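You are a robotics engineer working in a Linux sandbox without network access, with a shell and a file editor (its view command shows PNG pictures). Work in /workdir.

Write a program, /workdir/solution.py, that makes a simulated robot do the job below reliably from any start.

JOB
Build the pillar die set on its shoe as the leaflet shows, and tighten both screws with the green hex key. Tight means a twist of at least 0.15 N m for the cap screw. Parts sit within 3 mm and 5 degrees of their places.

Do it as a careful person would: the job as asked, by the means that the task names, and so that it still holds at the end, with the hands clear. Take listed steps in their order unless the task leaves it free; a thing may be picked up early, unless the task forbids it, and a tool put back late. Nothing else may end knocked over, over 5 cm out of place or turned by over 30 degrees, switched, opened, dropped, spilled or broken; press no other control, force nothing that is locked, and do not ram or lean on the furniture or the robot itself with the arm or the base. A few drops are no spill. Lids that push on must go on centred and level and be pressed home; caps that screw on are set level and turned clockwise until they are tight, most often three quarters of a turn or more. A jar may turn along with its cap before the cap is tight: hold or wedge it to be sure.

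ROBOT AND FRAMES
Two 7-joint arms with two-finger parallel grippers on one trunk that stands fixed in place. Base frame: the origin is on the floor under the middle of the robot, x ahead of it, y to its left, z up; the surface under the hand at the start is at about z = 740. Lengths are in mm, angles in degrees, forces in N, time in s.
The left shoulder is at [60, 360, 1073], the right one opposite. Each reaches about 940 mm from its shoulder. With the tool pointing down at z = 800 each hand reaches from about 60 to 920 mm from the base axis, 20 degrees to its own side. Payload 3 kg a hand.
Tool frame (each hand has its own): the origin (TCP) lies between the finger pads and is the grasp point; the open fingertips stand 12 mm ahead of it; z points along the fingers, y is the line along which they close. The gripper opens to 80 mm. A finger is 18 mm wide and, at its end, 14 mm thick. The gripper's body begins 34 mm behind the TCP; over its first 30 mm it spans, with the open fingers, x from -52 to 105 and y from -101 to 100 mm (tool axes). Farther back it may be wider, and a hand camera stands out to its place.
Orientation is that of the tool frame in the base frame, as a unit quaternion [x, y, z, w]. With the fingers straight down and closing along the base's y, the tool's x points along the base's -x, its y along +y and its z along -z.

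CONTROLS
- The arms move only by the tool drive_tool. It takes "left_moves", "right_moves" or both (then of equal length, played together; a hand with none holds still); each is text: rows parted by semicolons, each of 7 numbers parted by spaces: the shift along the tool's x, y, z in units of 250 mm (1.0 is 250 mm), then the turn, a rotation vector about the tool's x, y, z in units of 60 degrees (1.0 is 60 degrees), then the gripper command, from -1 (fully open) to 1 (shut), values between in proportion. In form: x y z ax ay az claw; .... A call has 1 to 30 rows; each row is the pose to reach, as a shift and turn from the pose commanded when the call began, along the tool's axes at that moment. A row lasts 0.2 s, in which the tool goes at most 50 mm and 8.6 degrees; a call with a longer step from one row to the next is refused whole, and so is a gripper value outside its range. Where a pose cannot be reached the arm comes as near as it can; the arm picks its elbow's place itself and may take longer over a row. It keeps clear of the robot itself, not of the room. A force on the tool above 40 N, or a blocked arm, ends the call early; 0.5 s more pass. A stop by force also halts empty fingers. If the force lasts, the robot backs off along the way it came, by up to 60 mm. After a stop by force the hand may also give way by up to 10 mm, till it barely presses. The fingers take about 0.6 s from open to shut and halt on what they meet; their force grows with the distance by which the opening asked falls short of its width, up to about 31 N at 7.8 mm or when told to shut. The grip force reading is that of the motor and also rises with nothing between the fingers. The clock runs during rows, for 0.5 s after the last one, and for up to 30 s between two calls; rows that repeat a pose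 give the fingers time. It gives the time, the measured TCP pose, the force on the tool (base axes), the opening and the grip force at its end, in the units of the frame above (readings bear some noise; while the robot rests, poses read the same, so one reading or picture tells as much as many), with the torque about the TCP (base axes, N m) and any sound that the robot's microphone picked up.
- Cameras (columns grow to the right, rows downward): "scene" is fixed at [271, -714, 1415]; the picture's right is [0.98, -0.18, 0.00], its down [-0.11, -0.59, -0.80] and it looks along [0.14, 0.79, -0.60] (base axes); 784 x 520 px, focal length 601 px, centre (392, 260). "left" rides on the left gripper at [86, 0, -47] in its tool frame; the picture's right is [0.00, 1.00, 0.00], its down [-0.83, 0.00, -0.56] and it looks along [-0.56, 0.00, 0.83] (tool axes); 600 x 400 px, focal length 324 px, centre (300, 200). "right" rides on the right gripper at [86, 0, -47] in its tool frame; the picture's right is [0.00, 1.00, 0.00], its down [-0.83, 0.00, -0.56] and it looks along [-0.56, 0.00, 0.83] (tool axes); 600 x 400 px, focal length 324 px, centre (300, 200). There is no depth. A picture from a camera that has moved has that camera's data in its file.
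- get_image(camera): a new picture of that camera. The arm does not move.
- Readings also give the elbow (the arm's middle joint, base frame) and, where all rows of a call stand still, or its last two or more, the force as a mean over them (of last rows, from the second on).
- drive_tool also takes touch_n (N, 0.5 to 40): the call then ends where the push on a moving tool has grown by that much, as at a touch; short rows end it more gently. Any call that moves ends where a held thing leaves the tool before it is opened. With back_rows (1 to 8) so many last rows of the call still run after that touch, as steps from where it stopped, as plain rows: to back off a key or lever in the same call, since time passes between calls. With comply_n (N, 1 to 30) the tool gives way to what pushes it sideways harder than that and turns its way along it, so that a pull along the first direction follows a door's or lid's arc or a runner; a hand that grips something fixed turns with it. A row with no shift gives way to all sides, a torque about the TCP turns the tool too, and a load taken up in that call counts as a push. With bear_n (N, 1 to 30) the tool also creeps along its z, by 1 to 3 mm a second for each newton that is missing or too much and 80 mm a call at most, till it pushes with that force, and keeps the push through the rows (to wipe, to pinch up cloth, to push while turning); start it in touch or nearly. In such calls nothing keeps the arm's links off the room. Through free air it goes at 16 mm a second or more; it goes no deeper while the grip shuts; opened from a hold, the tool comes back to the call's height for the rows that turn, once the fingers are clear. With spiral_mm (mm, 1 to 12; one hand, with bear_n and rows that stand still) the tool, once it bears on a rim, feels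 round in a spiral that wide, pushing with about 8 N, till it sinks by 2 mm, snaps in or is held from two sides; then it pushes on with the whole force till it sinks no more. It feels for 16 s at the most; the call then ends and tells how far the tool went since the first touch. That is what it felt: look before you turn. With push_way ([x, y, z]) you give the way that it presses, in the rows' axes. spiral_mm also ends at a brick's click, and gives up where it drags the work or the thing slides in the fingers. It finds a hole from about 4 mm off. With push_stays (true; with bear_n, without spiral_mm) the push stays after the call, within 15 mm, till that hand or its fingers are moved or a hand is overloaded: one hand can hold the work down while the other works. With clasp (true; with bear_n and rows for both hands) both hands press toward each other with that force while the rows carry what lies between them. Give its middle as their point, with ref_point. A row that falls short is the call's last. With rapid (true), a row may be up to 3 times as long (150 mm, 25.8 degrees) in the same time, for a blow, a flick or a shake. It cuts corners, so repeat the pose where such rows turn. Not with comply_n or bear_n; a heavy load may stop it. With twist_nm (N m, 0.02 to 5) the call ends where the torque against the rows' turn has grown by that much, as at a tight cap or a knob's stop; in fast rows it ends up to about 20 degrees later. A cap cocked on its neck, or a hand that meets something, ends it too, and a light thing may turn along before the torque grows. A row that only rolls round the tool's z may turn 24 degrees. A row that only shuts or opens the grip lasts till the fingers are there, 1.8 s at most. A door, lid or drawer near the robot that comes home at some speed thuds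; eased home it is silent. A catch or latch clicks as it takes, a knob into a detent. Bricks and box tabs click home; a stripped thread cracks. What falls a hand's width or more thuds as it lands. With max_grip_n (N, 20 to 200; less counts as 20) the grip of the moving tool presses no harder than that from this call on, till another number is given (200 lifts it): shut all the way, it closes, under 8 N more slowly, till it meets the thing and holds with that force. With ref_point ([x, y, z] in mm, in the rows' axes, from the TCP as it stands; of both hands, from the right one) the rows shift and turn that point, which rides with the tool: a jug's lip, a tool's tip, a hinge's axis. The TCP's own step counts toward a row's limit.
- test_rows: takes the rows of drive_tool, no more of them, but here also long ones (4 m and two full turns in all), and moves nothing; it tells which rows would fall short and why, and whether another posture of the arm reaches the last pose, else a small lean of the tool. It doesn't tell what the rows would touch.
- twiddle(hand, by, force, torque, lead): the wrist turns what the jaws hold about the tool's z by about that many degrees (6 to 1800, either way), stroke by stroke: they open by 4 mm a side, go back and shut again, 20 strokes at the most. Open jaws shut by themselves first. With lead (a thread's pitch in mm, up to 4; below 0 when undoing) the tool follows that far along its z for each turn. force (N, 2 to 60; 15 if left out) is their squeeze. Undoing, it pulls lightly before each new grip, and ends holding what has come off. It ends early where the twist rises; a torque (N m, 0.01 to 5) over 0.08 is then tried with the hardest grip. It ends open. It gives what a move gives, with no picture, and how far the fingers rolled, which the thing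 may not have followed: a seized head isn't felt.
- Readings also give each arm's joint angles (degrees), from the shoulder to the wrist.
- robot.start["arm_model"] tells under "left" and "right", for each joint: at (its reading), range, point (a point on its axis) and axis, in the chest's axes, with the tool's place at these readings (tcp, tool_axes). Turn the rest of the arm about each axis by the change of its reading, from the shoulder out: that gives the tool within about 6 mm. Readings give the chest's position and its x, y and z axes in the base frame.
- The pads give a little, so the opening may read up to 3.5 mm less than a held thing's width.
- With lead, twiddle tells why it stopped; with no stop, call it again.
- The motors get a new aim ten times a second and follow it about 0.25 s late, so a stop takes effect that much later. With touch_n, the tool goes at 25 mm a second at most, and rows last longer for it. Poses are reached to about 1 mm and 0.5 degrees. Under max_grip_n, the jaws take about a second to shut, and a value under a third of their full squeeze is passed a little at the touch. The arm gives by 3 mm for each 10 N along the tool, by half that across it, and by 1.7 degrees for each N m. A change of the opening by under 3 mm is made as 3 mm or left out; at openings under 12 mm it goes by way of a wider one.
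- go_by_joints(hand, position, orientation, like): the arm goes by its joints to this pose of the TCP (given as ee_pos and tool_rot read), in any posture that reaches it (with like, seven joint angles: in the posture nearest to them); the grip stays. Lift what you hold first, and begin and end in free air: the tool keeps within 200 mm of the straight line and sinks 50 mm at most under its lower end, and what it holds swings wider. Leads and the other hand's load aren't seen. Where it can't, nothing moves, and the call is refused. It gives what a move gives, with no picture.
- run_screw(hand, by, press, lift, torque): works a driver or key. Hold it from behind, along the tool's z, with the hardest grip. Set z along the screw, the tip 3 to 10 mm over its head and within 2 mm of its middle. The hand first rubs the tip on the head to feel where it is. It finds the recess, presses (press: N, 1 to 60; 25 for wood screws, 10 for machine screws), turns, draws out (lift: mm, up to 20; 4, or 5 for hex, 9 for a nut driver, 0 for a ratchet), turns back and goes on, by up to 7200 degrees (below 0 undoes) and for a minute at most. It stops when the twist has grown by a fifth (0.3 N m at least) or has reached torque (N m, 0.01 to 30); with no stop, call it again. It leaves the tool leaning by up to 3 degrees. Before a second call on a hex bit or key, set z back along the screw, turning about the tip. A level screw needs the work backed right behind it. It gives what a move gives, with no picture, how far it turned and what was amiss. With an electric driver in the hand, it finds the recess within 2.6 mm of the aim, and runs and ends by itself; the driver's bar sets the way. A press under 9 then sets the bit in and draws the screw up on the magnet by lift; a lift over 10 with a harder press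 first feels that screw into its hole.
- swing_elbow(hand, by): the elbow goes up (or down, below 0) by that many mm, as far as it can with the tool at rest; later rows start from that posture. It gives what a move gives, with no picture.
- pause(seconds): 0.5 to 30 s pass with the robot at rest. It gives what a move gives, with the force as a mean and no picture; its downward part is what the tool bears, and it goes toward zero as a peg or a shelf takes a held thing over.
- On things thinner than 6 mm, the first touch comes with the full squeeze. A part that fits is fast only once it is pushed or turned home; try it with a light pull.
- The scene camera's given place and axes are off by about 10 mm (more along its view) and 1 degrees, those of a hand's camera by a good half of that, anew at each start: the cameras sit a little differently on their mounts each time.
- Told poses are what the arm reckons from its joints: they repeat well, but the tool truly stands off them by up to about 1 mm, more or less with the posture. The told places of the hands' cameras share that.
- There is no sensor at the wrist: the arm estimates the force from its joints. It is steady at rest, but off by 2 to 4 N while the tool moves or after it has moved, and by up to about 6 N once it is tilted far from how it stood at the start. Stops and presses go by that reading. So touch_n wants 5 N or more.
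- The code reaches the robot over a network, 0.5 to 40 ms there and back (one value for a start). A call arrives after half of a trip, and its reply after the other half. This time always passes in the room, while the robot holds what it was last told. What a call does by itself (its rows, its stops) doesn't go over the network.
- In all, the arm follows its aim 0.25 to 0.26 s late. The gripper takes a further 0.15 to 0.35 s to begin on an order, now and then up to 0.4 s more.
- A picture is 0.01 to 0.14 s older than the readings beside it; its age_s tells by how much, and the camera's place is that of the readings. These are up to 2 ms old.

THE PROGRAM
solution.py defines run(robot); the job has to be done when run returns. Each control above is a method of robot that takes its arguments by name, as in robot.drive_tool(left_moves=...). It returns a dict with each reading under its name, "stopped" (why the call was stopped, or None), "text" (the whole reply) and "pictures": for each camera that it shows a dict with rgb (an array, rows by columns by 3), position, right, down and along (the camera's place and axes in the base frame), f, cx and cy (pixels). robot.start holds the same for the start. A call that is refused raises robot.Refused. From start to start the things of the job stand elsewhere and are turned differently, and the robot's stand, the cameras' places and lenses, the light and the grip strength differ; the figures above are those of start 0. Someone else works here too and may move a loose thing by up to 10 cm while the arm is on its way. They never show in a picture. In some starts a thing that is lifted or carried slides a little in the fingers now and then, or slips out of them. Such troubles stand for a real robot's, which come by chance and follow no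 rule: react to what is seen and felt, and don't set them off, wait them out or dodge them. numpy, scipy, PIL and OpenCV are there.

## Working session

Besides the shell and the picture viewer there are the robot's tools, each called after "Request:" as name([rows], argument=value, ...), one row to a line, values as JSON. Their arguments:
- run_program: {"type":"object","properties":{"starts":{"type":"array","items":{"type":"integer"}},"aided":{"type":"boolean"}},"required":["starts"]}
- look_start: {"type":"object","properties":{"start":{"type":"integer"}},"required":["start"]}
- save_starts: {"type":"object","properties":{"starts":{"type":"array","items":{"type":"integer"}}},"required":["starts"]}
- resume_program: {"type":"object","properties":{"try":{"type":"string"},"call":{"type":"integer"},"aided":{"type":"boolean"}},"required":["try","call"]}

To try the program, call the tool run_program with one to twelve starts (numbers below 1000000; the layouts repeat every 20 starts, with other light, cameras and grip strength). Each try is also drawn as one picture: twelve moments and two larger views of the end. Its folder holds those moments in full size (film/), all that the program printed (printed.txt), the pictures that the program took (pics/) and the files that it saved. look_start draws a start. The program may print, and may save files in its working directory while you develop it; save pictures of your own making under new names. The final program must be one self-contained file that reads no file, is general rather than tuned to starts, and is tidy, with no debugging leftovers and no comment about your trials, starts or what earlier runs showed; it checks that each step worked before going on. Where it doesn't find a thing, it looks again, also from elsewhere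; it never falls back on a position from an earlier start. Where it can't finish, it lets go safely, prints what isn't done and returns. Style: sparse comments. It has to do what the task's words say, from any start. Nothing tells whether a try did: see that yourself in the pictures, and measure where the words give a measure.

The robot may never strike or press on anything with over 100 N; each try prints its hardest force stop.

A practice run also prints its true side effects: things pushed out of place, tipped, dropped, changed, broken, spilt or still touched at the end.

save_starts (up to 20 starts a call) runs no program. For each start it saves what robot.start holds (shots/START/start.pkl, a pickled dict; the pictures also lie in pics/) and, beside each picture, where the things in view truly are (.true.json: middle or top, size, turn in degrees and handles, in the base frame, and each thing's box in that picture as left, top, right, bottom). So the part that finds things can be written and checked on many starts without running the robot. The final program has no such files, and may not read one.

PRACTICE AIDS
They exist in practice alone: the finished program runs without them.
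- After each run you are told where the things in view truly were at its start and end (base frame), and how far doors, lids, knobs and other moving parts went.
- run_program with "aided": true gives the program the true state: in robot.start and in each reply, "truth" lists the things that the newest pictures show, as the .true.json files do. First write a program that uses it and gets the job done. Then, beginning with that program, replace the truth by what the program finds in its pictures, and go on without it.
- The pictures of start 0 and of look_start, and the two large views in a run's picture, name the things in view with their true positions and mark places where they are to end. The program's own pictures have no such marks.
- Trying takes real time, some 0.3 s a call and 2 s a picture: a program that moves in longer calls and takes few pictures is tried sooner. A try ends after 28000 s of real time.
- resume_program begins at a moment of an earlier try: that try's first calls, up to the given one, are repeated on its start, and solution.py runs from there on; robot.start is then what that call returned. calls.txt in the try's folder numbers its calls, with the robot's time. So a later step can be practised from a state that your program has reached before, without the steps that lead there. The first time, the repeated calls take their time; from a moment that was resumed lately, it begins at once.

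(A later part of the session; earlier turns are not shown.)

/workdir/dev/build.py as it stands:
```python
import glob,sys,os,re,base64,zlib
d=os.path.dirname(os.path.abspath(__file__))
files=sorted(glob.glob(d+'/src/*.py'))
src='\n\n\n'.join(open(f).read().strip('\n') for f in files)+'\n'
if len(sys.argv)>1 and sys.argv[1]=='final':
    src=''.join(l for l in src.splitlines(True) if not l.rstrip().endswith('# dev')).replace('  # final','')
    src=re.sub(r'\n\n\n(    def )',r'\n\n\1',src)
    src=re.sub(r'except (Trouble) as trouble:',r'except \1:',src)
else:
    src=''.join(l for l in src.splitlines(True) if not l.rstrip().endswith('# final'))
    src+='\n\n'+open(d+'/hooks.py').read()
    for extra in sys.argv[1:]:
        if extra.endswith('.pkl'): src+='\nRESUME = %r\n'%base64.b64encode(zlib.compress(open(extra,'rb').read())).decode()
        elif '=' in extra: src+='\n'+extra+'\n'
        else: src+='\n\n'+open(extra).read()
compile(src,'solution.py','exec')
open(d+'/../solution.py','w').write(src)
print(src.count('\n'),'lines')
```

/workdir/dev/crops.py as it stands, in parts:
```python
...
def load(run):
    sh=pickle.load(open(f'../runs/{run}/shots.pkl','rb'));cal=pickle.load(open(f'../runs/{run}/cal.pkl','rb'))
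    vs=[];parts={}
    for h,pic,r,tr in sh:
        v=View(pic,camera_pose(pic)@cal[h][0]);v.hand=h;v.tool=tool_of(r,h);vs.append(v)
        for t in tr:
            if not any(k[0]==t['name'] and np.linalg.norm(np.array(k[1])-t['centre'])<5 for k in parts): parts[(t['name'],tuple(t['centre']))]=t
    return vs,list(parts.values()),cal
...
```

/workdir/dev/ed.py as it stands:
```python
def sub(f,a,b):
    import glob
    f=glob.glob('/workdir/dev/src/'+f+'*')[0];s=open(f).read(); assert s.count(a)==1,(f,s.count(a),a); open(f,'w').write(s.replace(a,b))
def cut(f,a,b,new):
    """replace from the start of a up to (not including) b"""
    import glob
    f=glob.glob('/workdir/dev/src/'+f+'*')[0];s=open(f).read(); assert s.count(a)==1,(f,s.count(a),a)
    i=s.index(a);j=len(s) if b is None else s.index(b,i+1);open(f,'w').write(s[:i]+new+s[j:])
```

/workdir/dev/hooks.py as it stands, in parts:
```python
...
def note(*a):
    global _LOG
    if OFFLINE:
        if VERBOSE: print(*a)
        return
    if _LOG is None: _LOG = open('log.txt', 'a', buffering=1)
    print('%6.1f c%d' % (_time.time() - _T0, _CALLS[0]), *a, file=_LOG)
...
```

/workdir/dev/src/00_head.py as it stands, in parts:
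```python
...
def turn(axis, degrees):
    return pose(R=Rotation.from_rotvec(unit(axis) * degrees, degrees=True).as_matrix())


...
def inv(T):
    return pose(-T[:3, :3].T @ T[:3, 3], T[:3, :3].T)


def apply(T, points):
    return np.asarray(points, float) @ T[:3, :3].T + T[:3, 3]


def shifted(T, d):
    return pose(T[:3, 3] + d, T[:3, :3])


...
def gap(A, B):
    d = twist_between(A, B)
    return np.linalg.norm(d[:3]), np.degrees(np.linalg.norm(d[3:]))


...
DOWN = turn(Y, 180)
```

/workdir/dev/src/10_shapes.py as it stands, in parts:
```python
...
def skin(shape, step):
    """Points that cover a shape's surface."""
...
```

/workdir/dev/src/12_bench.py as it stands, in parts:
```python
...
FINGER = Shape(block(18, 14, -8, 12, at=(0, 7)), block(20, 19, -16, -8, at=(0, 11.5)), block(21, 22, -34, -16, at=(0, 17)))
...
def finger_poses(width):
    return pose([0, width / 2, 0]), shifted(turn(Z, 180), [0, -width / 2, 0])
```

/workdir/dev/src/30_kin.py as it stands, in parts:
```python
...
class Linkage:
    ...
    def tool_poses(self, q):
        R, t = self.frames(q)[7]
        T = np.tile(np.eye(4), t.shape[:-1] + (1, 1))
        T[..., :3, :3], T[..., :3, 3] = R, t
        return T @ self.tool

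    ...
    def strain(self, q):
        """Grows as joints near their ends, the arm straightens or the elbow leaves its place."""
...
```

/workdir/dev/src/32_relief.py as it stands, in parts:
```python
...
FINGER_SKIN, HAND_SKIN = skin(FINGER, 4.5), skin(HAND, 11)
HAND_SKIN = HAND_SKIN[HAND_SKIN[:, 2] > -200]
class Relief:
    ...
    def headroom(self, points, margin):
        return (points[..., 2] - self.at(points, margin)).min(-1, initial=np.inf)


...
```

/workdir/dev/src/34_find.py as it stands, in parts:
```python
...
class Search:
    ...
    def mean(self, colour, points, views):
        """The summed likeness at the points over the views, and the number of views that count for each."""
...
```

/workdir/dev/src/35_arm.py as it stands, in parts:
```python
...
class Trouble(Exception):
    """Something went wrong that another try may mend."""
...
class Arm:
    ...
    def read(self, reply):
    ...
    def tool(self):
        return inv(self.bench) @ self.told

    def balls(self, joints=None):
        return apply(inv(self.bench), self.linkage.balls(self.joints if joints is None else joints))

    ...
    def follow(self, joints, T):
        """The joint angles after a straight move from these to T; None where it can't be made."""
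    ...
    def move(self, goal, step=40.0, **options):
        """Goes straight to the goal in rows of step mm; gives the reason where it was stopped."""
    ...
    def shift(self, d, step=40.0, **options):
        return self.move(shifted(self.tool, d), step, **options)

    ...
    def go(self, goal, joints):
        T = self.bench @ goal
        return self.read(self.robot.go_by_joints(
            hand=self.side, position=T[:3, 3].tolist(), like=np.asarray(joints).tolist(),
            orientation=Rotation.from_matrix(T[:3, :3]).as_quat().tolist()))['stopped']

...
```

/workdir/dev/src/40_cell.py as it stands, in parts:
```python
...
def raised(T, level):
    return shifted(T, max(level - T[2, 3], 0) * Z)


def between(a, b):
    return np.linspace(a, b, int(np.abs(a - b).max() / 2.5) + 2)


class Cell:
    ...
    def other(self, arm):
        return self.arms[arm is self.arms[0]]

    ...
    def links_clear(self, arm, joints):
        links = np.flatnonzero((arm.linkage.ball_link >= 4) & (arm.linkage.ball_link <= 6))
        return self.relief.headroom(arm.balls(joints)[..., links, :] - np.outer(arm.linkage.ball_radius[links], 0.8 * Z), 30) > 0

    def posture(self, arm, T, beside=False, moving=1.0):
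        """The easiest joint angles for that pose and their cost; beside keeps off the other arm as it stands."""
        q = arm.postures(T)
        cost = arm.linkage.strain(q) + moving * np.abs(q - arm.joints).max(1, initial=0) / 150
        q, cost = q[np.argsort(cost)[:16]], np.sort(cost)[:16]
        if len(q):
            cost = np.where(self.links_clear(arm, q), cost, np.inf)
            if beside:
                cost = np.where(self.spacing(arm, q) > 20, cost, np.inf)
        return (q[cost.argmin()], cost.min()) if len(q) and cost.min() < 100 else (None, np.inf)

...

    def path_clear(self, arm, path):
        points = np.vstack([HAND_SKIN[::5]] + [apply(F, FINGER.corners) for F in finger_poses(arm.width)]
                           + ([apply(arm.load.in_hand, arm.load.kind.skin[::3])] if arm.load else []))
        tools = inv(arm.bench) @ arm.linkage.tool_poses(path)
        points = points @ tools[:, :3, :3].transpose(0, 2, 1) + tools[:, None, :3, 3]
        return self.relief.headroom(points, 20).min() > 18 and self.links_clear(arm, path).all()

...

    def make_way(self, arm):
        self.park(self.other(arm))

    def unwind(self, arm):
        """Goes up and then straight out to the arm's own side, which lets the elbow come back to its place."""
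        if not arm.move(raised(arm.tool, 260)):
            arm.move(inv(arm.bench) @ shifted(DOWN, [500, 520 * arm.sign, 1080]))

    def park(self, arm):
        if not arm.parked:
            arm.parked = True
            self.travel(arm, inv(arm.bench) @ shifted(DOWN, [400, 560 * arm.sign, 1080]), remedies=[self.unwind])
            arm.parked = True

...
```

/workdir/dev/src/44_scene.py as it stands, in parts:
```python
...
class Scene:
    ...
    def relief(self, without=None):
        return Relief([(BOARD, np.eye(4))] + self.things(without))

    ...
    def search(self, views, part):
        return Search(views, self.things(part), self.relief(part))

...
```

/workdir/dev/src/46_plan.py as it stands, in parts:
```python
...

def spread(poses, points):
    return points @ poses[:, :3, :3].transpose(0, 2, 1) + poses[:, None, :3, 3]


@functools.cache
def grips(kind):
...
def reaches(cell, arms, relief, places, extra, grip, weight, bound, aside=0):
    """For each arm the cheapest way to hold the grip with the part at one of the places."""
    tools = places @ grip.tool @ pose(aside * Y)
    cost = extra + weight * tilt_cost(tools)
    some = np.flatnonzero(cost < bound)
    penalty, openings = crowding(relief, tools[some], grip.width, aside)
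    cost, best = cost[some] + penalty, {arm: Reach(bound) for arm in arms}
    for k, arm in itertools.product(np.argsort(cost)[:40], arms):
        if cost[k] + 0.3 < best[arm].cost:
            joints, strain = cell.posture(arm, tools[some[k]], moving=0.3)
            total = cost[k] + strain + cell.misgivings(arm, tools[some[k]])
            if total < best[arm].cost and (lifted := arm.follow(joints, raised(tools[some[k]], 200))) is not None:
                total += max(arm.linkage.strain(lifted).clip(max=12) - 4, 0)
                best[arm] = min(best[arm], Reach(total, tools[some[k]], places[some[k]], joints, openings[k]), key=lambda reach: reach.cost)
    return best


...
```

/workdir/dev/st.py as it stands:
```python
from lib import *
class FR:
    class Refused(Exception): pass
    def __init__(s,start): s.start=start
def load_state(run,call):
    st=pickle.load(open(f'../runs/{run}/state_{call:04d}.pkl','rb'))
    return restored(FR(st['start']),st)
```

```bash
cd /workdir/runs && sed -n 268,312p 024_start135/log.txt | cut -c1-230; echo; sed -n 548,580p 024_start128/log.txt | cut -c1-230
```

```text
 380.0 c164 left t 235.7 at [-117.62   34.18   22.43] F [-0.9 -1.5  2.1] w 21.4 q [ 32.  26.  13. 137. -24.  18. -86.] 
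 380.0 c164 gripped die button want 21.6 got 21.4 off [ 0.38 -0.32  0.04]
 384.7 c165 left t 237.2 at [-117.92   34.87   44.13] F [-0.3  0.4 -1.5] w 21.4 q [ 30.  23.  16. 138. -22.  21. -88.] 
 384.7 c165 travel left [-25.09   0.04  76.64] level 105.0 105.0 spacing 39.0 [ 36.  27.   8. 121.  -7.  32. -26.]
 386.1 c166 left t 238.4 at [-117.61   34.34  104.23] F [-1.5 -1.4 -0.4] w 21.4 q [ 25.  14.  22. 140. -14.  28. -94.] 
 389.8 c167 left t 240.7 at [-24.95  -0.27 105.2 ] F [-0.6  0.3  0.1] w 21.4 q [ 35.  24.   8. 121.  -6.  35. -27.] 
 391.3 c168 left t 241.6 at [-25.15   0.85  76.2 ] F [ 0.3 -1.2 -1.5] w 21.4 q [ 36.  27.   8. 121.  -7.  32. -26.] 
 393.0 c169 left t 242.7 at [-25.15   0.85  76.2 ] F [ 0.4 -1.3 -1.3] w 21.4 q [ 36.  27.   8. 121.  -7.  32. -26.] 
 394.0 c170 picture 37 left
 394.6 c170 travel right [ 71.01 -85.55 143.46] level 162.0 143.0 spacing 22.0 [   7.   28.   10.  107.   27.   69. -138.]
 397.5 c171 right t 244.5 at [ 71.29 -85.11 143.12] F [-0.7  1.5 -0.9] w 80.0 q [   6.   28.   11.  107.   25.   69. -138.] 
 398.8 c172 right t 245.6 at [ 71.29 -85.21 143.42] F [-0.3  1.7 -0.8] w 80.0 q [   6.   28.   11.  107.   26.   69. -138.] 
 399.7 c173 picture 38 right
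 399.7 c173    in hand 0.58 [ 0.08 -0.34 -0.65 -0.05  0.45  0.  ]
 399.9 c173    adjust cams [(37, array([-0.21,  0.14, -0.25, -0.03,  0.03,  0.01])), (38, array([ 0.13,  0.7 , -0.22,  0.07,  0.02,  0.09]))]
 399.9 c173    refit []
 399.9 c173    gauged [0.53, 0.63] [ 0.65 -0.54 -0.65 -0.06  0.54  0.  ] [0.0, -0.53] [95, 245]
 402.2 c174 left t 247.1 at [-25.26  -0.65  62.9 ] F [ 1.1 -1.3  1. ] w 21.4 q [ 36.  29.   8. 121.  -7.  30. -26.] 
 403.6 c175 left t 248.0 at [-25.26  -0.64  59.1 ] F [-0.  -0.5  1.8] w 21.4 q [ 36.  30.   8. 121.  -8.  30. -26.] 
 409.4 c176 left t 249.3 at [-24.66  -0.04  53.7 ] F [-1.2 -1.3  1.8] w 21.4 q [ 36.  30.   8. 120.  -8.  29. -26.] stopped in row 4 (left hand): the force on the tool changed by as much as was asked; the commanded pose now lies o
 409.4 c176 lowered die button to 41.7 aim 35.5 F [-1.2 -1.3  1.8] off [0.19 0.44]
 413.0 c177 left t 250.4 at [-24.76  -0.25  63.7 ] F [ 0.1 -1.  -1.1] w 21.4 q [ 36.  29.   8. 121.  -7.  30. -26.] 
 414.5 c178 left t 251.4 at [-24.76  -0.25  63.6 ] F [ 0.1 -1.  -1.1] w 21.4 q [ 36.  29.   8. 121.  -7.  30. -26.] 
 415.6 c179 picture 39 left
 417.1 c180 right t 252.5 at [ 71.09 -85.41 143.42] F [ 0.   2.1 -0.1] w 80.0 q [   6.   28.   11.  107.   26.   69. -138.] 
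 418.4 c181 picture 40 right
 418.4 c181    in hand 0.58 [-0.84  0.04  0.15  0.28 -0.24 -0.  ]
 418.5 c181    adjust cams [(39, array([-0.11, -0.03, -0.41,  0.01,  0.11, -0.03])), (40, array([ 0.13,  0.73, -0.15,  0.07, -0.01,  0.08]))]
 418.5 c181    refit []
 418.5 c181    gauged [0.59, 0.51] [-0.31 -0.19  0.32  0.29 -0.07 -0.  ] [0.0, -0.53] [95, 248]
 420.3 c182 left t 253.7 at [-24.86  -0.45  59.9 ] F [-0.7 -0.3  1.6] w 21.4 q [ 36.  29.   8. 121.  -8.  30. -26.] 
 426.8 c183 left t 255.2 at [-24.76  -0.24  54.  ] F [-0.7 -0.2 -1. ] w 21.4 q [ 36.  30.   8. 120.  -8.  29. -26.] stopped in row 5 (left hand): the force on the tool changed by as much as was asked; the commanded pose now lies o
 426.8 c183    stopped at 41.7
 537.1 c184 left t 265.4 at [-24.86   1.56  46.5 ] F [-0.3 -0.7  1.2] w 21.4 q [ 35.  31.   8. 120.  -8.  29. -26.] stopped in row 2 (left hand): the force on the tool passed its limit at 40 N (the readings are from after the stop
 537.1 c184    spiralled ['chest position: [0.0, 0.0, 1072.9]', 'chest axes: [[1.0, 0.0, 0.0], [0.0, 1.0, 0.0], [0.0, 0.0, 1.0]]', 'stops so far: 1, the hardest at 40 N', 'stopped in row 2 (left hand): the force on the tool passed
 537.1 c184 lowered die button to 34.2 aim 35.2 F [-0.3 -0.7  1.2] off [-0.07  1.68]
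 544.0 c185 left t 266.3 at [-24.86   1.56  46.6 ] F [-0.1 -0.6  1.1] w 35.2 q [ 35.  31.   8. 120.  -8.  29. -26.] 
 551.6 c186 left t 267.3 at [-24.86   1.56  46.6 ] F [ 0.2 -0.4  1. ] w 35.2 q [ 35.  31.   8. 120.  -8.  29. -26.] 
 555.8 c187 left t 268.8 at [-24.96   1.65  58.4 ] F [-0.9 -1.4 -0.5] w 35.2 q [ 34.  30.   9. 121.  -7.  30. -26.] 
 557.8 c188 left t 270.0 at [-24.45   1.94  85.7 ] F [-1.  -0.3 -0.3] w 35.2 q [ 34.  26.   9. 121.  -6.  33. -26.] 
 558.7 c189 left t 271.0 at [-24.55   1.84  85.6 ] F [-1.1 -0.3 -0.3] w 35.2 q [ 34.  26.   9. 121.  -6.  33. -26.] 
 559.8 c190 picture 41 left
 560.9 c191 right t 272.1 at [ 71.09 -85.31 143.42] F [-0.9  2.2 -0.3] w 80.0 q [   6.   28.   11.  107.   26.   69. -138.] 
 562.3 c192 picture 42 right
 562.4 c192    adjust cams [(41, array([ 0.48, -0.49, -0.18, -0.05,  0.19,  0.03])), (42, array([ 0.22,  0.05, -0.47,  0.1 ,  0.04,  0.1 ]))]

1059.3 c344 travel right [116.91  63.44 222.9 ] level 221.0 223.0 spacing 21.0 [  29.   52.    9.   54.   14.  104. -144.]
1067.4 c345 right t 539.9 at [117.04  62.99 222.47] F [ 0.2 -1.1 -2.1] w 41.7 q [  29.   52.    9.   54.   14.  104. -144.] 
1069.1 c346 right t 540.9 at [117.14  62.79 222.87] F [ 0.3 -1.2 -1.7] w 41.7 q [  29.   52.    9.   54.   14.  104. -144.] 
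1070.1 c347 picture 66 right
1070.2 c347    in hand 0.68 [-0.52 -0.    0.41 -0.15  1.64  0.01]
1070.4 c347    adjust cams [(65, array([-0.02,  0.17,  0.26, -0.03, -0.02,  0.03])), (66, array([-0.54, -0.04,  0.25,  0.02, -0.1 , -0.02]))]
1070.4 c347    refit [('pillar', 0.3, 0.8)]
1070.4 c347    gauged [0.7, 0.56] [-0.78 -0.02  0.39 -0.18  2.02  0.01] [0.01, 0.66] [100, 242]
1072.9 c348 left t 542.4 at [-23.56  63.1  143.12] F [ 0.5  0.1 -0.4] w 23.4 q [  18.    5.   19.  141.   -3.   36. -185.] 
1075.0 c349 left t 543.5 at [-23.65  63.3  138.92] F [-0.1  0.6 -0.1] w 23.4 q [  18.    6.   19.  141.   -4.   36. -184.] 
1091.7 c350 left t 546.5 at [-23.74  62.44 114.52] F [ 2.  -0.3 -0.5] w 23.4 q [  19.   10.   18.  142.   -6.   32. -182.] stopped in row 13 (left hand): the force on the tool changed by as much as was asked; the commanded pose no
1091.7 c350 lowered guide bush on the left to 108.4 aim 87.0 F [ 2.  -0.3 -0.5] off [ 0.49 -0.54]
1101.3 c351 left t 548.3 at [-23.96  62.89 143.92] F [ 0.4  0.6 -2.3] w 23.4 q [  18.    6.   19.  141.   -3.   38. -185.] 
1102.6 c352 left t 549.3 at [-23.96  63.   143.72] F [ 0.4  0.6 -2.2] w 23.4 q [  18.    6.   19.  141.   -3.   38. -185.] 
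1103.4 c353 picture 67 left
1105.2 c354 right t 550.4 at [117.14  62.79 222.77] F [ 0.  -1.  -1.7] w 41.7 q [  29.   52.    9.   54.   14.  104. -144.] 
1106.1 c355 picture 68 right
1106.2 c355    in hand 0.66 [ 0.41 -0.02 -0.06  0.11 -0.05 -0.  ]
1106.5 c355    adjust cams [(67, array([-0.47,  0.29, -0.02, -0.01, -0.04,  0.02])), (68, array([-0.5 ,  0.04,  0.2 ,  0.02, -0.08, -0.01]))]
1106.5 c355    refit [('spring', 0.3, 1.3)]
1106.5 c355    gauged [0.65, 0.62] [ 0.05  0.11 -0.05  0.13 -0.21 -0.  ] [0.01, 0.66] [99, 246]
1109.2 c356 left t 551.8 at [-24.75  63.4  139.52] F [ 1.   1.7 -1.1] w 23.4 q [  18.    6.   19.  142.   -3.   36. -185.] 
1125.5 c357 left t 554.9 at [-24.13  62.75 113.62] F [ 1.4  0.4 -3.3] w 23.4 q [  18.   10.   19.  142.   -6.   32. -183.] stopped in row 13 (left hand): the force on the tool changed by as much as was asked; the commanded pose no
1125.5 c357    stopped at 107.6
1158.5 c358 left t 559.3 at [-22.42  61.18  94.02] F [0.9 2.3 0.6] w 23.4 q [  18.   13.   18.  141.   -8.   29. -182.] stopped in row 2 (left hand): it sank and bears again, or is held from two sides; the commanded pose is now th
1158.5 c358    spiralled ['the left tool went since the first touch: [1.3, -1.5, -11.0]', 'chest position: [0.1, 0.0, 1073.1]', 'chest axes: [[1.0, 0.0, 0.0], [0.0, 1.0, 0.0], [0.0, 0.0, 1.0]]', 'stopped in row 2 (left hand): it s
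1158.5 c358 lowered guide bush on the left to 88.0 aim 87.0 F [0.9 2.3 0.6] off [ 2.17 -2.3 ]
1165.1 c359 left t 560.4 at [-21.32  61.28  94.12] F [-0.3  1.7 -1. ] w 37.5 q [  18.   13.   18.  141.   -8.   29. -182.] 
1166.1 c360 left t 561.4 at [-21.32  61.28  94.12] F [-0.4  1.7 -0.9] w 37.5 q [  18.   13.   18.  141.   -8.   29. -182.] 
1167.6 c361 left t 562.9 at [-22.23  61.76 105.62] F [1.4 1.5 0.4] w 37.5 q [  18.   11.   19.  142.   -7.   30. -183.] 
1169.0 c362 left t 564.2 at [-22.67  61.56 163.72] F [ 0.6 -0.7 -0.3] w 37.5 q [  17.    3.   21.  141.   -1.   39. -187.] 
1170.0 c363 left t 565.2 at [-22.67  61.66 163.42] F [ 0.6 -0.7 -0.3] w 37.5 q [  17.    3.   21.  141.   -1.   39. -187.] 
1171.1 c364 picture 69 left
```

```bash
cd /workdir/runs && grep -h 'lowered' 024_*/log.txt | sed -E 's/.*lowered (.*) to ([0-9.]+) aim ([0-9.]+).*/\1|\2|\3/' | awk -F'|' '{k=$1; sub(/ on the.*/,"",k); n[k]++; if ($2>$3+3) b[k]++} END {for (k in n) print k, n[k], b[k]+0}'; grep -c 'stopped at' 024_*/log.txt; for s in 122 124 128 129 130 131 132 133 135 139; do grep 'confirm punch\|confirm die button\|confirm dowel' 024_start$s/log.txt | cut -c1-110 | sed "s/^/$s /"; done
```

```text
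guide pillar 20 0
die button 12 2
die plate 10 0
stripper bridge 10 0
dowel 22 2
punch 10 0
shank plate 10 0
guide bush 26 6
cap screw 22 2
blue top plate 10 0
spring 20 0
hex key 10 0
024_start122/log.txt:0
024_start124/log.txt:0
024_start128/log.txt:2
024_start129/log.txt:0
024_start130/log.txt:3
024_start131/log.txt:0
024_start132/log.txt:0
024_start133/log.txt:0
024_start135/log.txt:2
024_start139/log.txt:0
122  202.5 c87 confirm dowel on the left 0.74 [-25.09  27.08  29.84] lean [ 0.63 -0.17] yaw 0.0 profile [(30, 0.74
122  293.2 c128 confirm dowel on the right 0.55 [-24.97 -27.18  30.28] lean [-0.65  0.6 ] yaw 0.0 profile [(30, 0.
122  326.8 c138 confirm dowel on the right 0.57 [-24.84 -27.49  30.53] lean [-0.67  0.68] yaw 0.0 profile [(31, 0.
122  528.3 c212 confirm die button 0.71 [-24.66  -1.22  32.24] lean [ 0.17 -0.37] yaw -0.2 profile [(32, 0.71), (3
122 1393.9 c488 confirm punch 0.62 [-24.57  -0.11  78.8 ] lean [-1.15  0.36] yaw 0.0 profile [(78, 0.61), (79, 0.6
124  222.8 c87 confirm dowel on the left 0.59 [-25.23  27.27  30.69] lean [-0.47  0.11] yaw 0.0 profile [(31, 0.59
124  293.9 c118 confirm dowel on the right 0.38 [-25.6  -27.5   30.19] lean [0.41 0.48] yaw 0.0 profile [(30, 0.38
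124  306.9 c126 confirm dowel on the right 0.53 [-25.79 -27.54  30.21] lean [1.77 1.51] yaw -0.0 profile [(30, 0.5
124  470.4 c182 confirm die button 0.59 [-25.47  -0.19  32.5 ] lean [-0.37 -0.09] yaw -1.4 profile [(33, 0.59), (3
124 1385.9 c444 confirm punch 0.56 [-25.56   0.68  79.19] lean [ 0.12 -0.03] yaw 0.2 profile [(79, 0.56), (79, 0.5
128  218.5 c88 confirm dowel on the left 0.73 [-25.43  27.09  30.51] lean [-0.78 -0.53] yaw 0.0 profile [(31, 0.73
128  288.5 c119 confirm dowel on the right 0.69 [-24.92 -26.69  29.51] lean [-0.7  -0.21] yaw 0.0 profile [(30, 0.
128  422.2 c179 confirm die button 0.67 [-24.7   -0.23  32.39] lean [-0.02  0.72] yaw 0.1 profile [(32, 0.67), (33
128 1802.2 c591 confirm punch 0.57 [-25.14  -1.33  78.67] lean [2.72 1.47] yaw -0.9 profile [(79, 0.57), (79, 0.49
129  201.1 c88 confirm dowel on the left 0.57 [-25.35  27.05  30.35] lean [-0.82 -0.14] yaw -0.0 profile [(30, 0.5
129  265.5 c120 confirm dowel on the right 0.55 [-24.77 -26.66  30.49] lean [0.11 0.03] yaw -0.0 profile [(30, 0.5
129  297.4 c130 confirm dowel on the right 0.59 [-25.02 -26.71  29.54] lean [0.08 0.4 ] yaw -0.0 profile [(30, 0.5
129  443.9 c194 confirm die button 0.65 [-24.85  -0.25  32.28] lean [ 0.4  -0.62] yaw 0.3 profile [(32, 0.65), (34
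129 1443.0 c502 confirm punch 0.63 [-25.08   0.28  78.46] lean [ 1.07 -0.59] yaw 0.4 profile [(78, 0.63), (79, 0.6
130  222.5 c92 confirm dowel on the left 0.65 [-24.45  27.26  29.82] lean [-0.41 -0.14] yaw -0.0 profile [(30, 0.6
130  295.6 c127 confirm dowel on the right 0.63 [-25.56 -26.5   30.33] lean [0.67 1.35] yaw -0.0 profile [(30, 0.6
130  431.9 c184 confirm die button 0.7 [-25.38  -0.63  32.52] lean [0.02 0.87] yaw -0.7 profile [(33, 0.7), (33, 0
130 1465.7 c470 confirm punch 0.49 [-24.39  -0.78  78.99] lean [-0.47 -1.15] yaw 1.2 profile [(79, 0.49), (80, 0.3
130 1479.5 c478 confirm punch 0.53 [-24.69  -0.9   79.06] lean [ 0.29 -0.23] yaw 1.2 profile [(79, 0.52), (79, 0.5
131  213.2 c91 confirm dowel on the left 0.6 [-24.33  27.04  29.51] lean [ 0.11 -0.44] yaw 0.0 profile [(30, 0.6),
131  280.6 c122 confirm dowel on the right 0.63 [-25.2  -26.76  31.39] lean [-0.22 -0.43] yaw 0.0 profile [(30, 0.
131  422.3 c179 confirm die button 0.7 [-25.16   0.12  32.48] lean [-0.15  0.61] yaw -0.6 profile [(32, 0.7), (34,
131 1518.1 c502 confirm punch 0.57 [-25.32  -0.26  77.99] lean [-0.13  0.74] yaw 0.5 profile [(78, 0.57), (79, 0.5
132  214.4 c88 confirm dowel on the left 0.62 [-24.38  27.22  29.41] lean [ 0.78 -0.22] yaw -0.0 profile [(29, 0.6
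132  281.7 c119 confirm dowel on the right 0.63 [-24.63 -26.71  30.26] lean [ 0.13 -0.66] yaw -0.0 profile [(30, 0
132  424.2 c176 confirm die button 0.68 [-24.86   0.29  32.39] lean [-0.48 -0.32] yaw 0.2 profile [(32, 0.68), (34
132 1313.5 c442 confirm punch 0.55 [-25.2    0.78  77.95] lean [ 0.46 -0.57] yaw 0.5 profile [(78, 0.55), (79, 0.5
133  213.2 c91 confirm dowel on the left 0.58 [-23.94  27.33  29.47] lean [-1.15 -0.43] yaw -0.0 profile [(29, 0.5
133  275.2 c122 confirm dowel on the right 0.6 [-24.94 -26.83  30.53] lean [-0.75 -0.47] yaw -0.0 profile [(31, 0.
133  450.6 c183 confirm die button 0.52 [-24.42  -0.4   32.38] lean [-0.31 -0.59] yaw -0.2 profile [(32, 0.52), (3
133 1422.9 c490 confirm punch 0.61 [-25.29  -0.12  78.49] lean [ 1.11 -1.38] yaw 0.3 profile [(78, 0.61), (79, 0.5
135  213.7 c88 confirm dowel on the left 0.65 [-24.53  26.96  29.69] lean [-0.11 -0.13] yaw 0.0 profile [(30, 0.65
135  295.0 c126 confirm dowel on the right 0.62 [-25.38 -27.01  29.73] lean [-0.36 -0.63] yaw 0.0 profile [(30, 0.
135  562.4 c192 confirm die button 0.51 [-25.01  -0.35  32.38] lean [ 0.22 -0.45] yaw -0.0 profile [(32, 0.51), (3
135 1495.9 c471 confirm punch 0.47 [-24.52   0.18  79.35] lean [0.18 0.07] yaw -0.1 profile [(79, 0.47), (79, 0.47
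135 1505.4 c477 confirm punch 0.54 [-24.51   0.17  79.17] lean [ 0.93 -0.07] yaw -0.1 profile [(79, 0.53), (79, 0.
139  224.0 c92 confirm dowel on the left 0.62 [-24.54  27.6   30.67] lean [0.16 0.97] yaw -0.0 profile [(31, 0.62)
139  292.3 c123 confirm dowel on the right 0.76 [-24.48 -26.53  31.08] lean [0.93 0.35] yaw -0.0 profile [(31, 0.7
139  422.2 c181 confirm die button 0.63 [-25.15  -0.6   32.17] lean [-0.23 -0.32] yaw 0.5 profile [(32, 0.63), (34
139 1325.6 c461 confirm punch 0.56 [-24.26   0.25  79.04] lean [-1.57 -0.26] yaw -0.2 profile [(78, 0.54), (79, 0.
```

```bash
cd /workdir/dev && cat ed.py && cp -r src src_bak024 && cat > e1.py <<'E'
from ed import *
sub('40', '''    def posture(self, arm, T, beside=False, moving=1.0):''', '''    def cramp(self, arm, joints):
        """Grows as the arm nears the other one's shoulder, which the robot keeps it away from."""
        apart = np.linalg.norm(arm.linkage.balls(joints) - self.other(arm).linkage.points[0], axis=-1) - arm.linkage.ball_radius
        return (np.maximum(150 - apart.min(-1), 0) / 25) ** 2

    def posture(self, arm, T, beside=False, moving=1.0):''')
sub('40', '''            cost = np.where(self.links_clear(arm, q), cost, np.inf)
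''', '''            cost = np.where(self.links_clear(arm, q), cost + self.cramp(arm, q), np.inf)
''')
cut('40', '    def path_clear(self, arm, path):', '    def make_way(self, arm):', '''    def path_clear(self, arm, path, stray):
        """Whether the joint path has room, also where the arm strays from it by that much between its ends."""
        points = np.vstack([HAND_SKIN[::5]] + [apply(F, FINGER.corners) for F in finger_poses(arm.width)]
                           + ([apply(arm.load.in_hand, arm.load.kind.skin[::3])] if arm.load else []))
        tools = inv(arm.bench) @ arm.linkage.tool_poses(path)
        points = spread(tools, points)
        stray = np.minimum(np.linalg.norm(tools[:, None, :3, 3] - tools[[0, -1], :3, 3], axis=-1).min(1) / 5, stray)
        room = np.where(stray > 25, self.relief.headroom(points, 40), self.relief.headroom(points, 20))
        return (room > 18 + stray).all() and self.links_clear(arm, path).all()

    def route(self, arm, goal, joints):
        for stray, level in itertools.product((45, 0), (-np.inf, *range(80, 440, 25))):
            start, end = raised(arm.tool, level), raised(goal, level)
            first, last = arm.follow(arm.joints, start), arm.follow(joints, end)
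            if first is not None and last is not None and self.path_clear(arm, between(first, last), stray):
                whole = np.vstack([between(arm.joints, first), between(first, last), between(last, joints)])
                return start, end, last, self.spacing(arm, whole).min()

    def travel(self, arm, goal, joints=None, remedies=None):
        """Takes the tool through free air to above the goal, and down to it. Where there is no way, it tries the remedies in turn."""
        joints = self.posture(arm, goal)[0] if joints is None else joints
        remedies = (self.make_way, self.unwind) if remedies is None else remedies
        if joints is not None and (route := self.route(arm, goal, joints)):
            start, end, last, spacing = route
            note('travel', arm.side, goal[:3, 3], 'level', start[2, 3].round(), end[2, 3].round(), 'spacing', spacing.round(), joints.round())  # dev
            if spacing < 10:
                self.make_way(arm)
            arm.parked = False
            with contextlib.suppress(self.robot.Refused):
                stopped = gap(arm.tool, start)[0] > 2 and arm.move(start)
                risen = gap(arm.tool, start)[0] < 10
                if stopped or risen and (arm.go(end, last) or gap(arm.tool, goal)[0] > 2 and arm.move(goal, 30)):
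                    arm.shift(40 * Z)
                    raise Trouble(f'the {arm.side} arm was stopped on its way')
                if risen:
                    return
        note('NO WAY', arm.side, arm.joints, goal[:3, 3], joints, len(remedies))  # dev
        if joints is None or not remedies:
            raise Trouble(f'the {arm.side} arm has no way there')
        remedies[0](arm)
        self.travel(arm, goal, joints, remedies[1:])

''')
cut('40', '    def unwind(self, arm):', '    def park(self, arm):', '''    def unwind(self, arm):
        """Goes up, further ahead if the robot's body is in the way, then straight out to its own side, where the elbow settles."""
        for ahead in (0, 60, 60):
            if arm.move(shifted(raised(arm.tool, 260), ahead * arm.bench[0, :3])):
                break
            if arm.tool[2, 3] > 250:
                arm.move(inv(arm.bench) @ shifted(DOWN, [500, 520 * arm.sign, 1080]))
                break

''')
sub('46', '''def spread(poses, points):
    return points @ poses[:, :3, :3].transpose(0, 2, 1) + poses[:, None, :3, 3]


''', '')
sub('00', '''def shifted(T, d):''', '''def spread(poses, points):
    return points @ poses[:, :3, :3].transpose(0, 2, 1) + poses[:, None, :3, 3]


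def shifted(T, d):''')
sub('46', '''                total += max(arm.linkage.strain(lifted).clip(max=12) - 4, 0)
''', '''                total += max(arm.linkage.strain(lifted).clip(max=12) - 4, 0) + cell.cramp(arm, lifted) / 2
''')
E
python3 e1.py && python3 build.py && sed -n '/def path_clear/,/def withdraw/p' src/40_cell.py; cat plan3.py
```

```text
def sub(f,a,b):
    import glob
    f=glob.glob('/workdir/dev/src/'+f+'*')[0];s=open(f).read(); assert s.count(a)==1,(f,s.count(a),a); open(f,'w').write(s.replace(a,b))
def cut(f,a,b,new):
    """replace from the start of a up to (not including) b"""
    import glob
    f=glob.glob('/workdir/dev/src/'+f+'*')[0];s=open(f).read(); assert s.count(a)==1,(f,s.count(a),a)
    i=s.index(a);j=len(s) if b is None else s.index(b,i+1);open(f,'w').write(s[:i]+new+s[j:])
2355 lines
    def path_clear(self, arm, path, stray):
        """Whether the joint path has room, also where the arm strays from it by that much between its ends."""
        points = np.vstack([HAND_SKIN[::5]] + [apply(F, FINGER.corners) for F in finger_poses(arm.width)]
                           + ([apply(arm.load.in_hand, arm.load.kind.skin[::3])] if arm.load else []))
        tools = inv(arm.bench) @ arm.linkage.tool_poses(path)
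        points = spread(tools, points)
        stray = np.minimum(np.linalg.norm(tools[:, None, :3, 3] - tools[[0, -1], :3, 3], axis=-1).min(1) / 5, stray)
        room = np.where(stray > 25, self.relief.headroom(points, 40), self.relief.headroom(points, 20))
        return (room > 18 + stray).all() and self.links_clear(arm, path).all()

    def route(self, arm, goal, joints):
        for stray, level in itertools.product((45, 0), (-np.inf, *range(80, 440, 25))):
            start, end = raised(arm.tool, level), raised(goal, level)
            first, last = arm.follow(arm.joints, start), arm.follow(joints, end)
            if first is not None and last is not None and self.path_clear(arm, between(first, last), stray):
                whole = np.vstack([between(arm.joints, first), between(first, last), between(last, joints)])
                return start, end, last, self.spacing(arm, whole).min()

    def travel(self, arm, goal, joints=None, remedies=None):
        """Takes the tool through free air to above the goal, and down to it. Where there is no way, it tries the remedies in turn."""
        joints = self.posture(arm, goal)[0] if joints is None else joints
        remedies = (self.make_way, self.unwind) if remedies is None else remedies
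        if joints is not None and (route := self.route(arm, goal, joints)):
            start, end, last, spacing = route
            note('travel', arm.side, goal[:3, 3], 'level', start[2, 3].round(), end[2, 3].round(), 'spacing', spacing.round(), joints.round())  # dev
            if spacing < 10:
                self.make_way(arm)
            arm.parked = False
            with contextlib.suppress(self.robot.Refused):
                stopped = gap(arm.tool, start)[0] > 2 and arm.move(start)
                risen = gap(arm.tool, start)[0] < 10
                if stopped or risen and (arm.go(end, last) or gap(arm.tool, goal)[0] > 2 and arm.move(goal, 30)):
                    arm.shift(40 * Z)
                    raise Trouble(f'the {arm.side} arm was stopped on its way')
                if risen:
                    return
        note('NO WAY', arm.side, arm.joints, goal[:3, 3], joints, len(remedies))  # dev
        if joints is None or not remedies:
            raise Trouble(f'the {arm.side} arm has no way there')
        remedies[0](arm)
        self.travel(arm, goal, joints, remedies[1:])

    def make_way(self, arm):
        self.park(self.other(arm))

    def unwind(self, arm):
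        """Goes up, further ahead if the robot's body is in the way, then straight out to its own side, where the elbow settles."""
        for ahead in (0, 60, 60):
            if arm.move(shifted(raised(arm.tool, 260), ahead * arm.bench[0, :3])):
                break
            if arm.tool[2, 3] > 250:
                arm.move(inv(arm.bench) @ shifted(DOWN, [500, 520 * arm.sign, 1080]))
                break

    def park(self, arm):
        if not arm.parked:
            arm.parked = True
            self.travel(arm, inv(arm.bench) @ shifted(DOWN, [400, 560 * arm.sign, 1080]), remedies=[self.unwind])
            arm.parked = True

    def withdraw(self):
from st import *
import re
def states(run):
    out={}
    for l in open(f'../runs/{run}/log.txt'):
        m=re.search(r'CHECKPOINT (\d+) (.*)',l)
        if m: out[m[2].strip()]=int(m[1])
    return out
def chain(job,st,p,tag,n=5):
    sc=job.scene;lines=[];t0=time.time()
    for k in range(n):
        res=plan_step(sc,st,[p])
        if res is None:
            push=plan_push(sc,p)
            if not push: lines.append('NONE');break
            lines.append('PUSH %s'%push[2].round());p.pose=shifted(p.pose,push[2]);p.pose=p.kind.tidy(Search([],[],sc.relief(p)).levelled(p.kind,p.pose,60));sc.update();continue
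        _,pl,final=res
        lines.append(('fit' if final else 'SET')+show(pl))
        if final: break
        p.pose=p.kind.tidy(Search([],[],sc.relief(p)).levelled(p.kind,pl.place.part,60));sc.update()
    ok=lines[-1].startswith('fit')
    print('OK ' if ok else 'BAD',tag,len(lines),'%.0fs'%(time.time()-t0),[l[:7] for l in lines] if ok and not os.environ.get('V') else '\n      '.join(['']+lines),flush=True)
    return ok
if __name__=='__main__':
    run=sys.argv[1];S=states(run);rng=np.random.default_rng(int(os.environ.get('SEED',0)))
    for k in map(int,sys.argv[2:]):
        name=str(leaflet_steps()[k])
        for ri in range(len(leaflet_steps()[k].kind.rests)):
          for rep in range(int(os.environ.get('REP',1))):
            job=load_state(run,S[name]);sc=job.scene;st=job.steps[k]
            p=[p for p in sc.parts if p.kind is st.kind and not p.fitted][0];rel=sc.relief(p);rest=st.kind.rests[ri]
            while True:
                T=shifted(turn(Z,rng.uniform(0,360))@grounded(st.kind,rest),[rng.uniform(-200,150),rng.uniform(-340,340),0])
                pts=apply(T,st.kind.skin);h=rel.at(pts,2);g=rel.at(pts,-2)
                if np.ptp(np.r_[h,g])<0.5 and h.max()<1: break
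            p.pose=shifted(T,h.max()*Z);sc.update()
            chain(job,st,p,'%s rest %s at %s'%(name[:12],rest[2,:3].round(2),p.pose[:3,3].round()))
```

```bash
cd /workdir/dev && export OMP_NUM_THREADS=1 && cat > t3.py <<'E'
from st import *
import re,glob
short=0;n=0
for f in sorted(glob.glob('../runs/01[789]_*/log.txt')+glob.glob('../runs/024_*/log.txt')):
    L=open(f).read().splitlines(); pend={}; last={}
    for l in L:
        m=re.search(r'c\d+ travel (left|right) \[(.*?)\] level (\S+) (\S+)',l)
        if m: pend[m[1]]=float(m[3])
        m=re.search(r'c\d+ (left|right) t \S+ at \[(.*?)\]',l)
        if m:
            p=np.array(m[2].split(),float); s=m[1]
            if s in pend and s in last and pend[s]-last[s][2]>3:
                n+=1
                if abs(p[2]-pend[s])>5 or np.linalg.norm(p[:2]-last[s][:2])>6: print(f[8:21],l[:150],'want',pend[s],'from',last[s])
            pend.pop(s,None); last[s]=p
print(n)
E
python3 t3.py | cut -c1-230 | tail -40
```

```text
017_start61/l 1650.9 c344 right t 588.5 at [-180.63  278.95  142.42] F [ 0.7  0.2 -0.6] w 23.4 q [ 69.  47.   6.  82. -71.  56. -64.]  want 230.0 from [-180.84  278.89   28.32]
018_start81/l  813.9 c357 right t 508.9 at [-181.68  278.98  142.03] F [-0.9  1.4 -0. ] w 23.4 q [ 70.  47.   6.  82. -71.  56. -64.]  want 205.0 from [-181.23  278.72   27.73]
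018_start81/l 1161.4 c479 left t 699.5 at [ 77.52  54.21 119.73] F [-0.5  0.   0.1] w 0.0 q [ 14.  30.   8. 108.  11.  47.  63.] stopped in row 3 (left hand): the h want 180.0 from [79.45 54.12 43.83]
018_start88/l 1548.6 c528 left t 783.5 at [-175.03 -259.33   63.2 ] F [-1.   1.  -1.9] w 16.6 q [ 73.  36.  -1. 109. -45.  31. 102.]  want 230.0 from [-175.44 -258.94   25.9 ]
019_start101/  894.8 c352 right t 512.0 at [-181.02  279.01  124.35] F [ 1.3  0.9 -1.3] w 23.2 q [ 70.  49.   5.  81. -71.  55. -64.]  want 205.0 from [-181.04  279.25   27.15]
024_start128/ 1493.8 c469 left t 718.4 at [-160.31 -262.1    71.57] F [ 1.6  0.7 -0.2] w 10.8 q [ 63.  37.  10. 108. -62.  37. -67.]  want 205.0 from [-159.38 -262.23   30.07]
024_start128/ 2018.0 c664 left t 1011.0 at [ -97.15 -239.56  144.55] F [1.4 1.8 0.6] w 12.0 q [ 63.  40.  14.  90. -54.  77. -47.]  want 205.0 from [ -96.77 -239.48   38.95]
967
```

```bash
cd /workdir/dev && export OMP_NUM_THREADS=1 && cat > t4.py <<'E'
from st import *
import re,glob
def old(cell,arm,goal,joints,strays):
    for stray, level in itertools.product(strays, (-np.inf, *range(80, 440, 25))):
        start, end = raised(arm.tool, level), raised(goal, level)
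        first, last = arm.follow(arm.joints, start), arm.follow(joints, end)
        if first is not None and last is not None and cell.path_clear(arm, between(first, last), stray):
            whole = np.vstack([between(arm.joints, first), between(first, last), between(last, joints)])
            return max(level,0),stray,cell.spacing(arm, whole).min()
rows=[]
for run in ('024_start128','024_start132','024_start133'):
    job=None
    for l in open(f'../runs/{run}/log.txt'):
        m=re.search(r'CHECKPOINT (\d+)',l)
        if m: job=load_state(run,int(m[1])); cell=job.cell
        if job is None: continue
        m=re.search(r'c\d+ (left|right) t \S+ at \[(.*?)\].* w (\S+) q \[(.*?)\]',l)
        if m:
            arm=cell.arms[m[1]=='right']; arm.joints=np.array(m[4].split(),float); arm.width=float(m[3]); arm.told=arm.linkage.tool_poses(arm.joints)
        m=re.search(r'c\d+ travel (left|right) \[(.*?)\] level .* \[(.*?)\]',l)
        if m:
            arm=cell.arms[m[1]=='right']; q=np.array(m[3].split(),float); goal=inv(arm.bench)@arm.linkage.tool_poses(q)
            t=time.time(); a=old(cell,arm,goal,q,(0,)); t1=time.time(); b=old(cell,arm,goal,q,(45,0))
            if a: rows.append((*a,*b,t1-t,time.time()-t1))
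R=np.array(rows); print(len(R),'level up',(R[:,3]>R[:,0]).mean(),'mean',(R[:,3]-R[:,0]).mean(),'fallback',(R[:,4]==0).sum(),'spacing lost',((R[:,2]>=10)&(R[:,5]<10)).sum(),'won',((R[:,2]<10)&(R[:,5]>=10)).sum(),'time',R[:,6:].mean(0))
print(R[(R[:,2]>=10)&(R[:,5]<10)]); print(R[R[:,4]==0]); print(np.percentile(R[:,3],[50,90,99,100]))
E
python3 t4.py
```

```text
292 level up 0.2636986301369863 mean 17.14041095890411 fallback 0 spacing lost 0 won 0 time [0.01 0.01]
[]
[]
[  0.   180.   257.25 305.  ]
```

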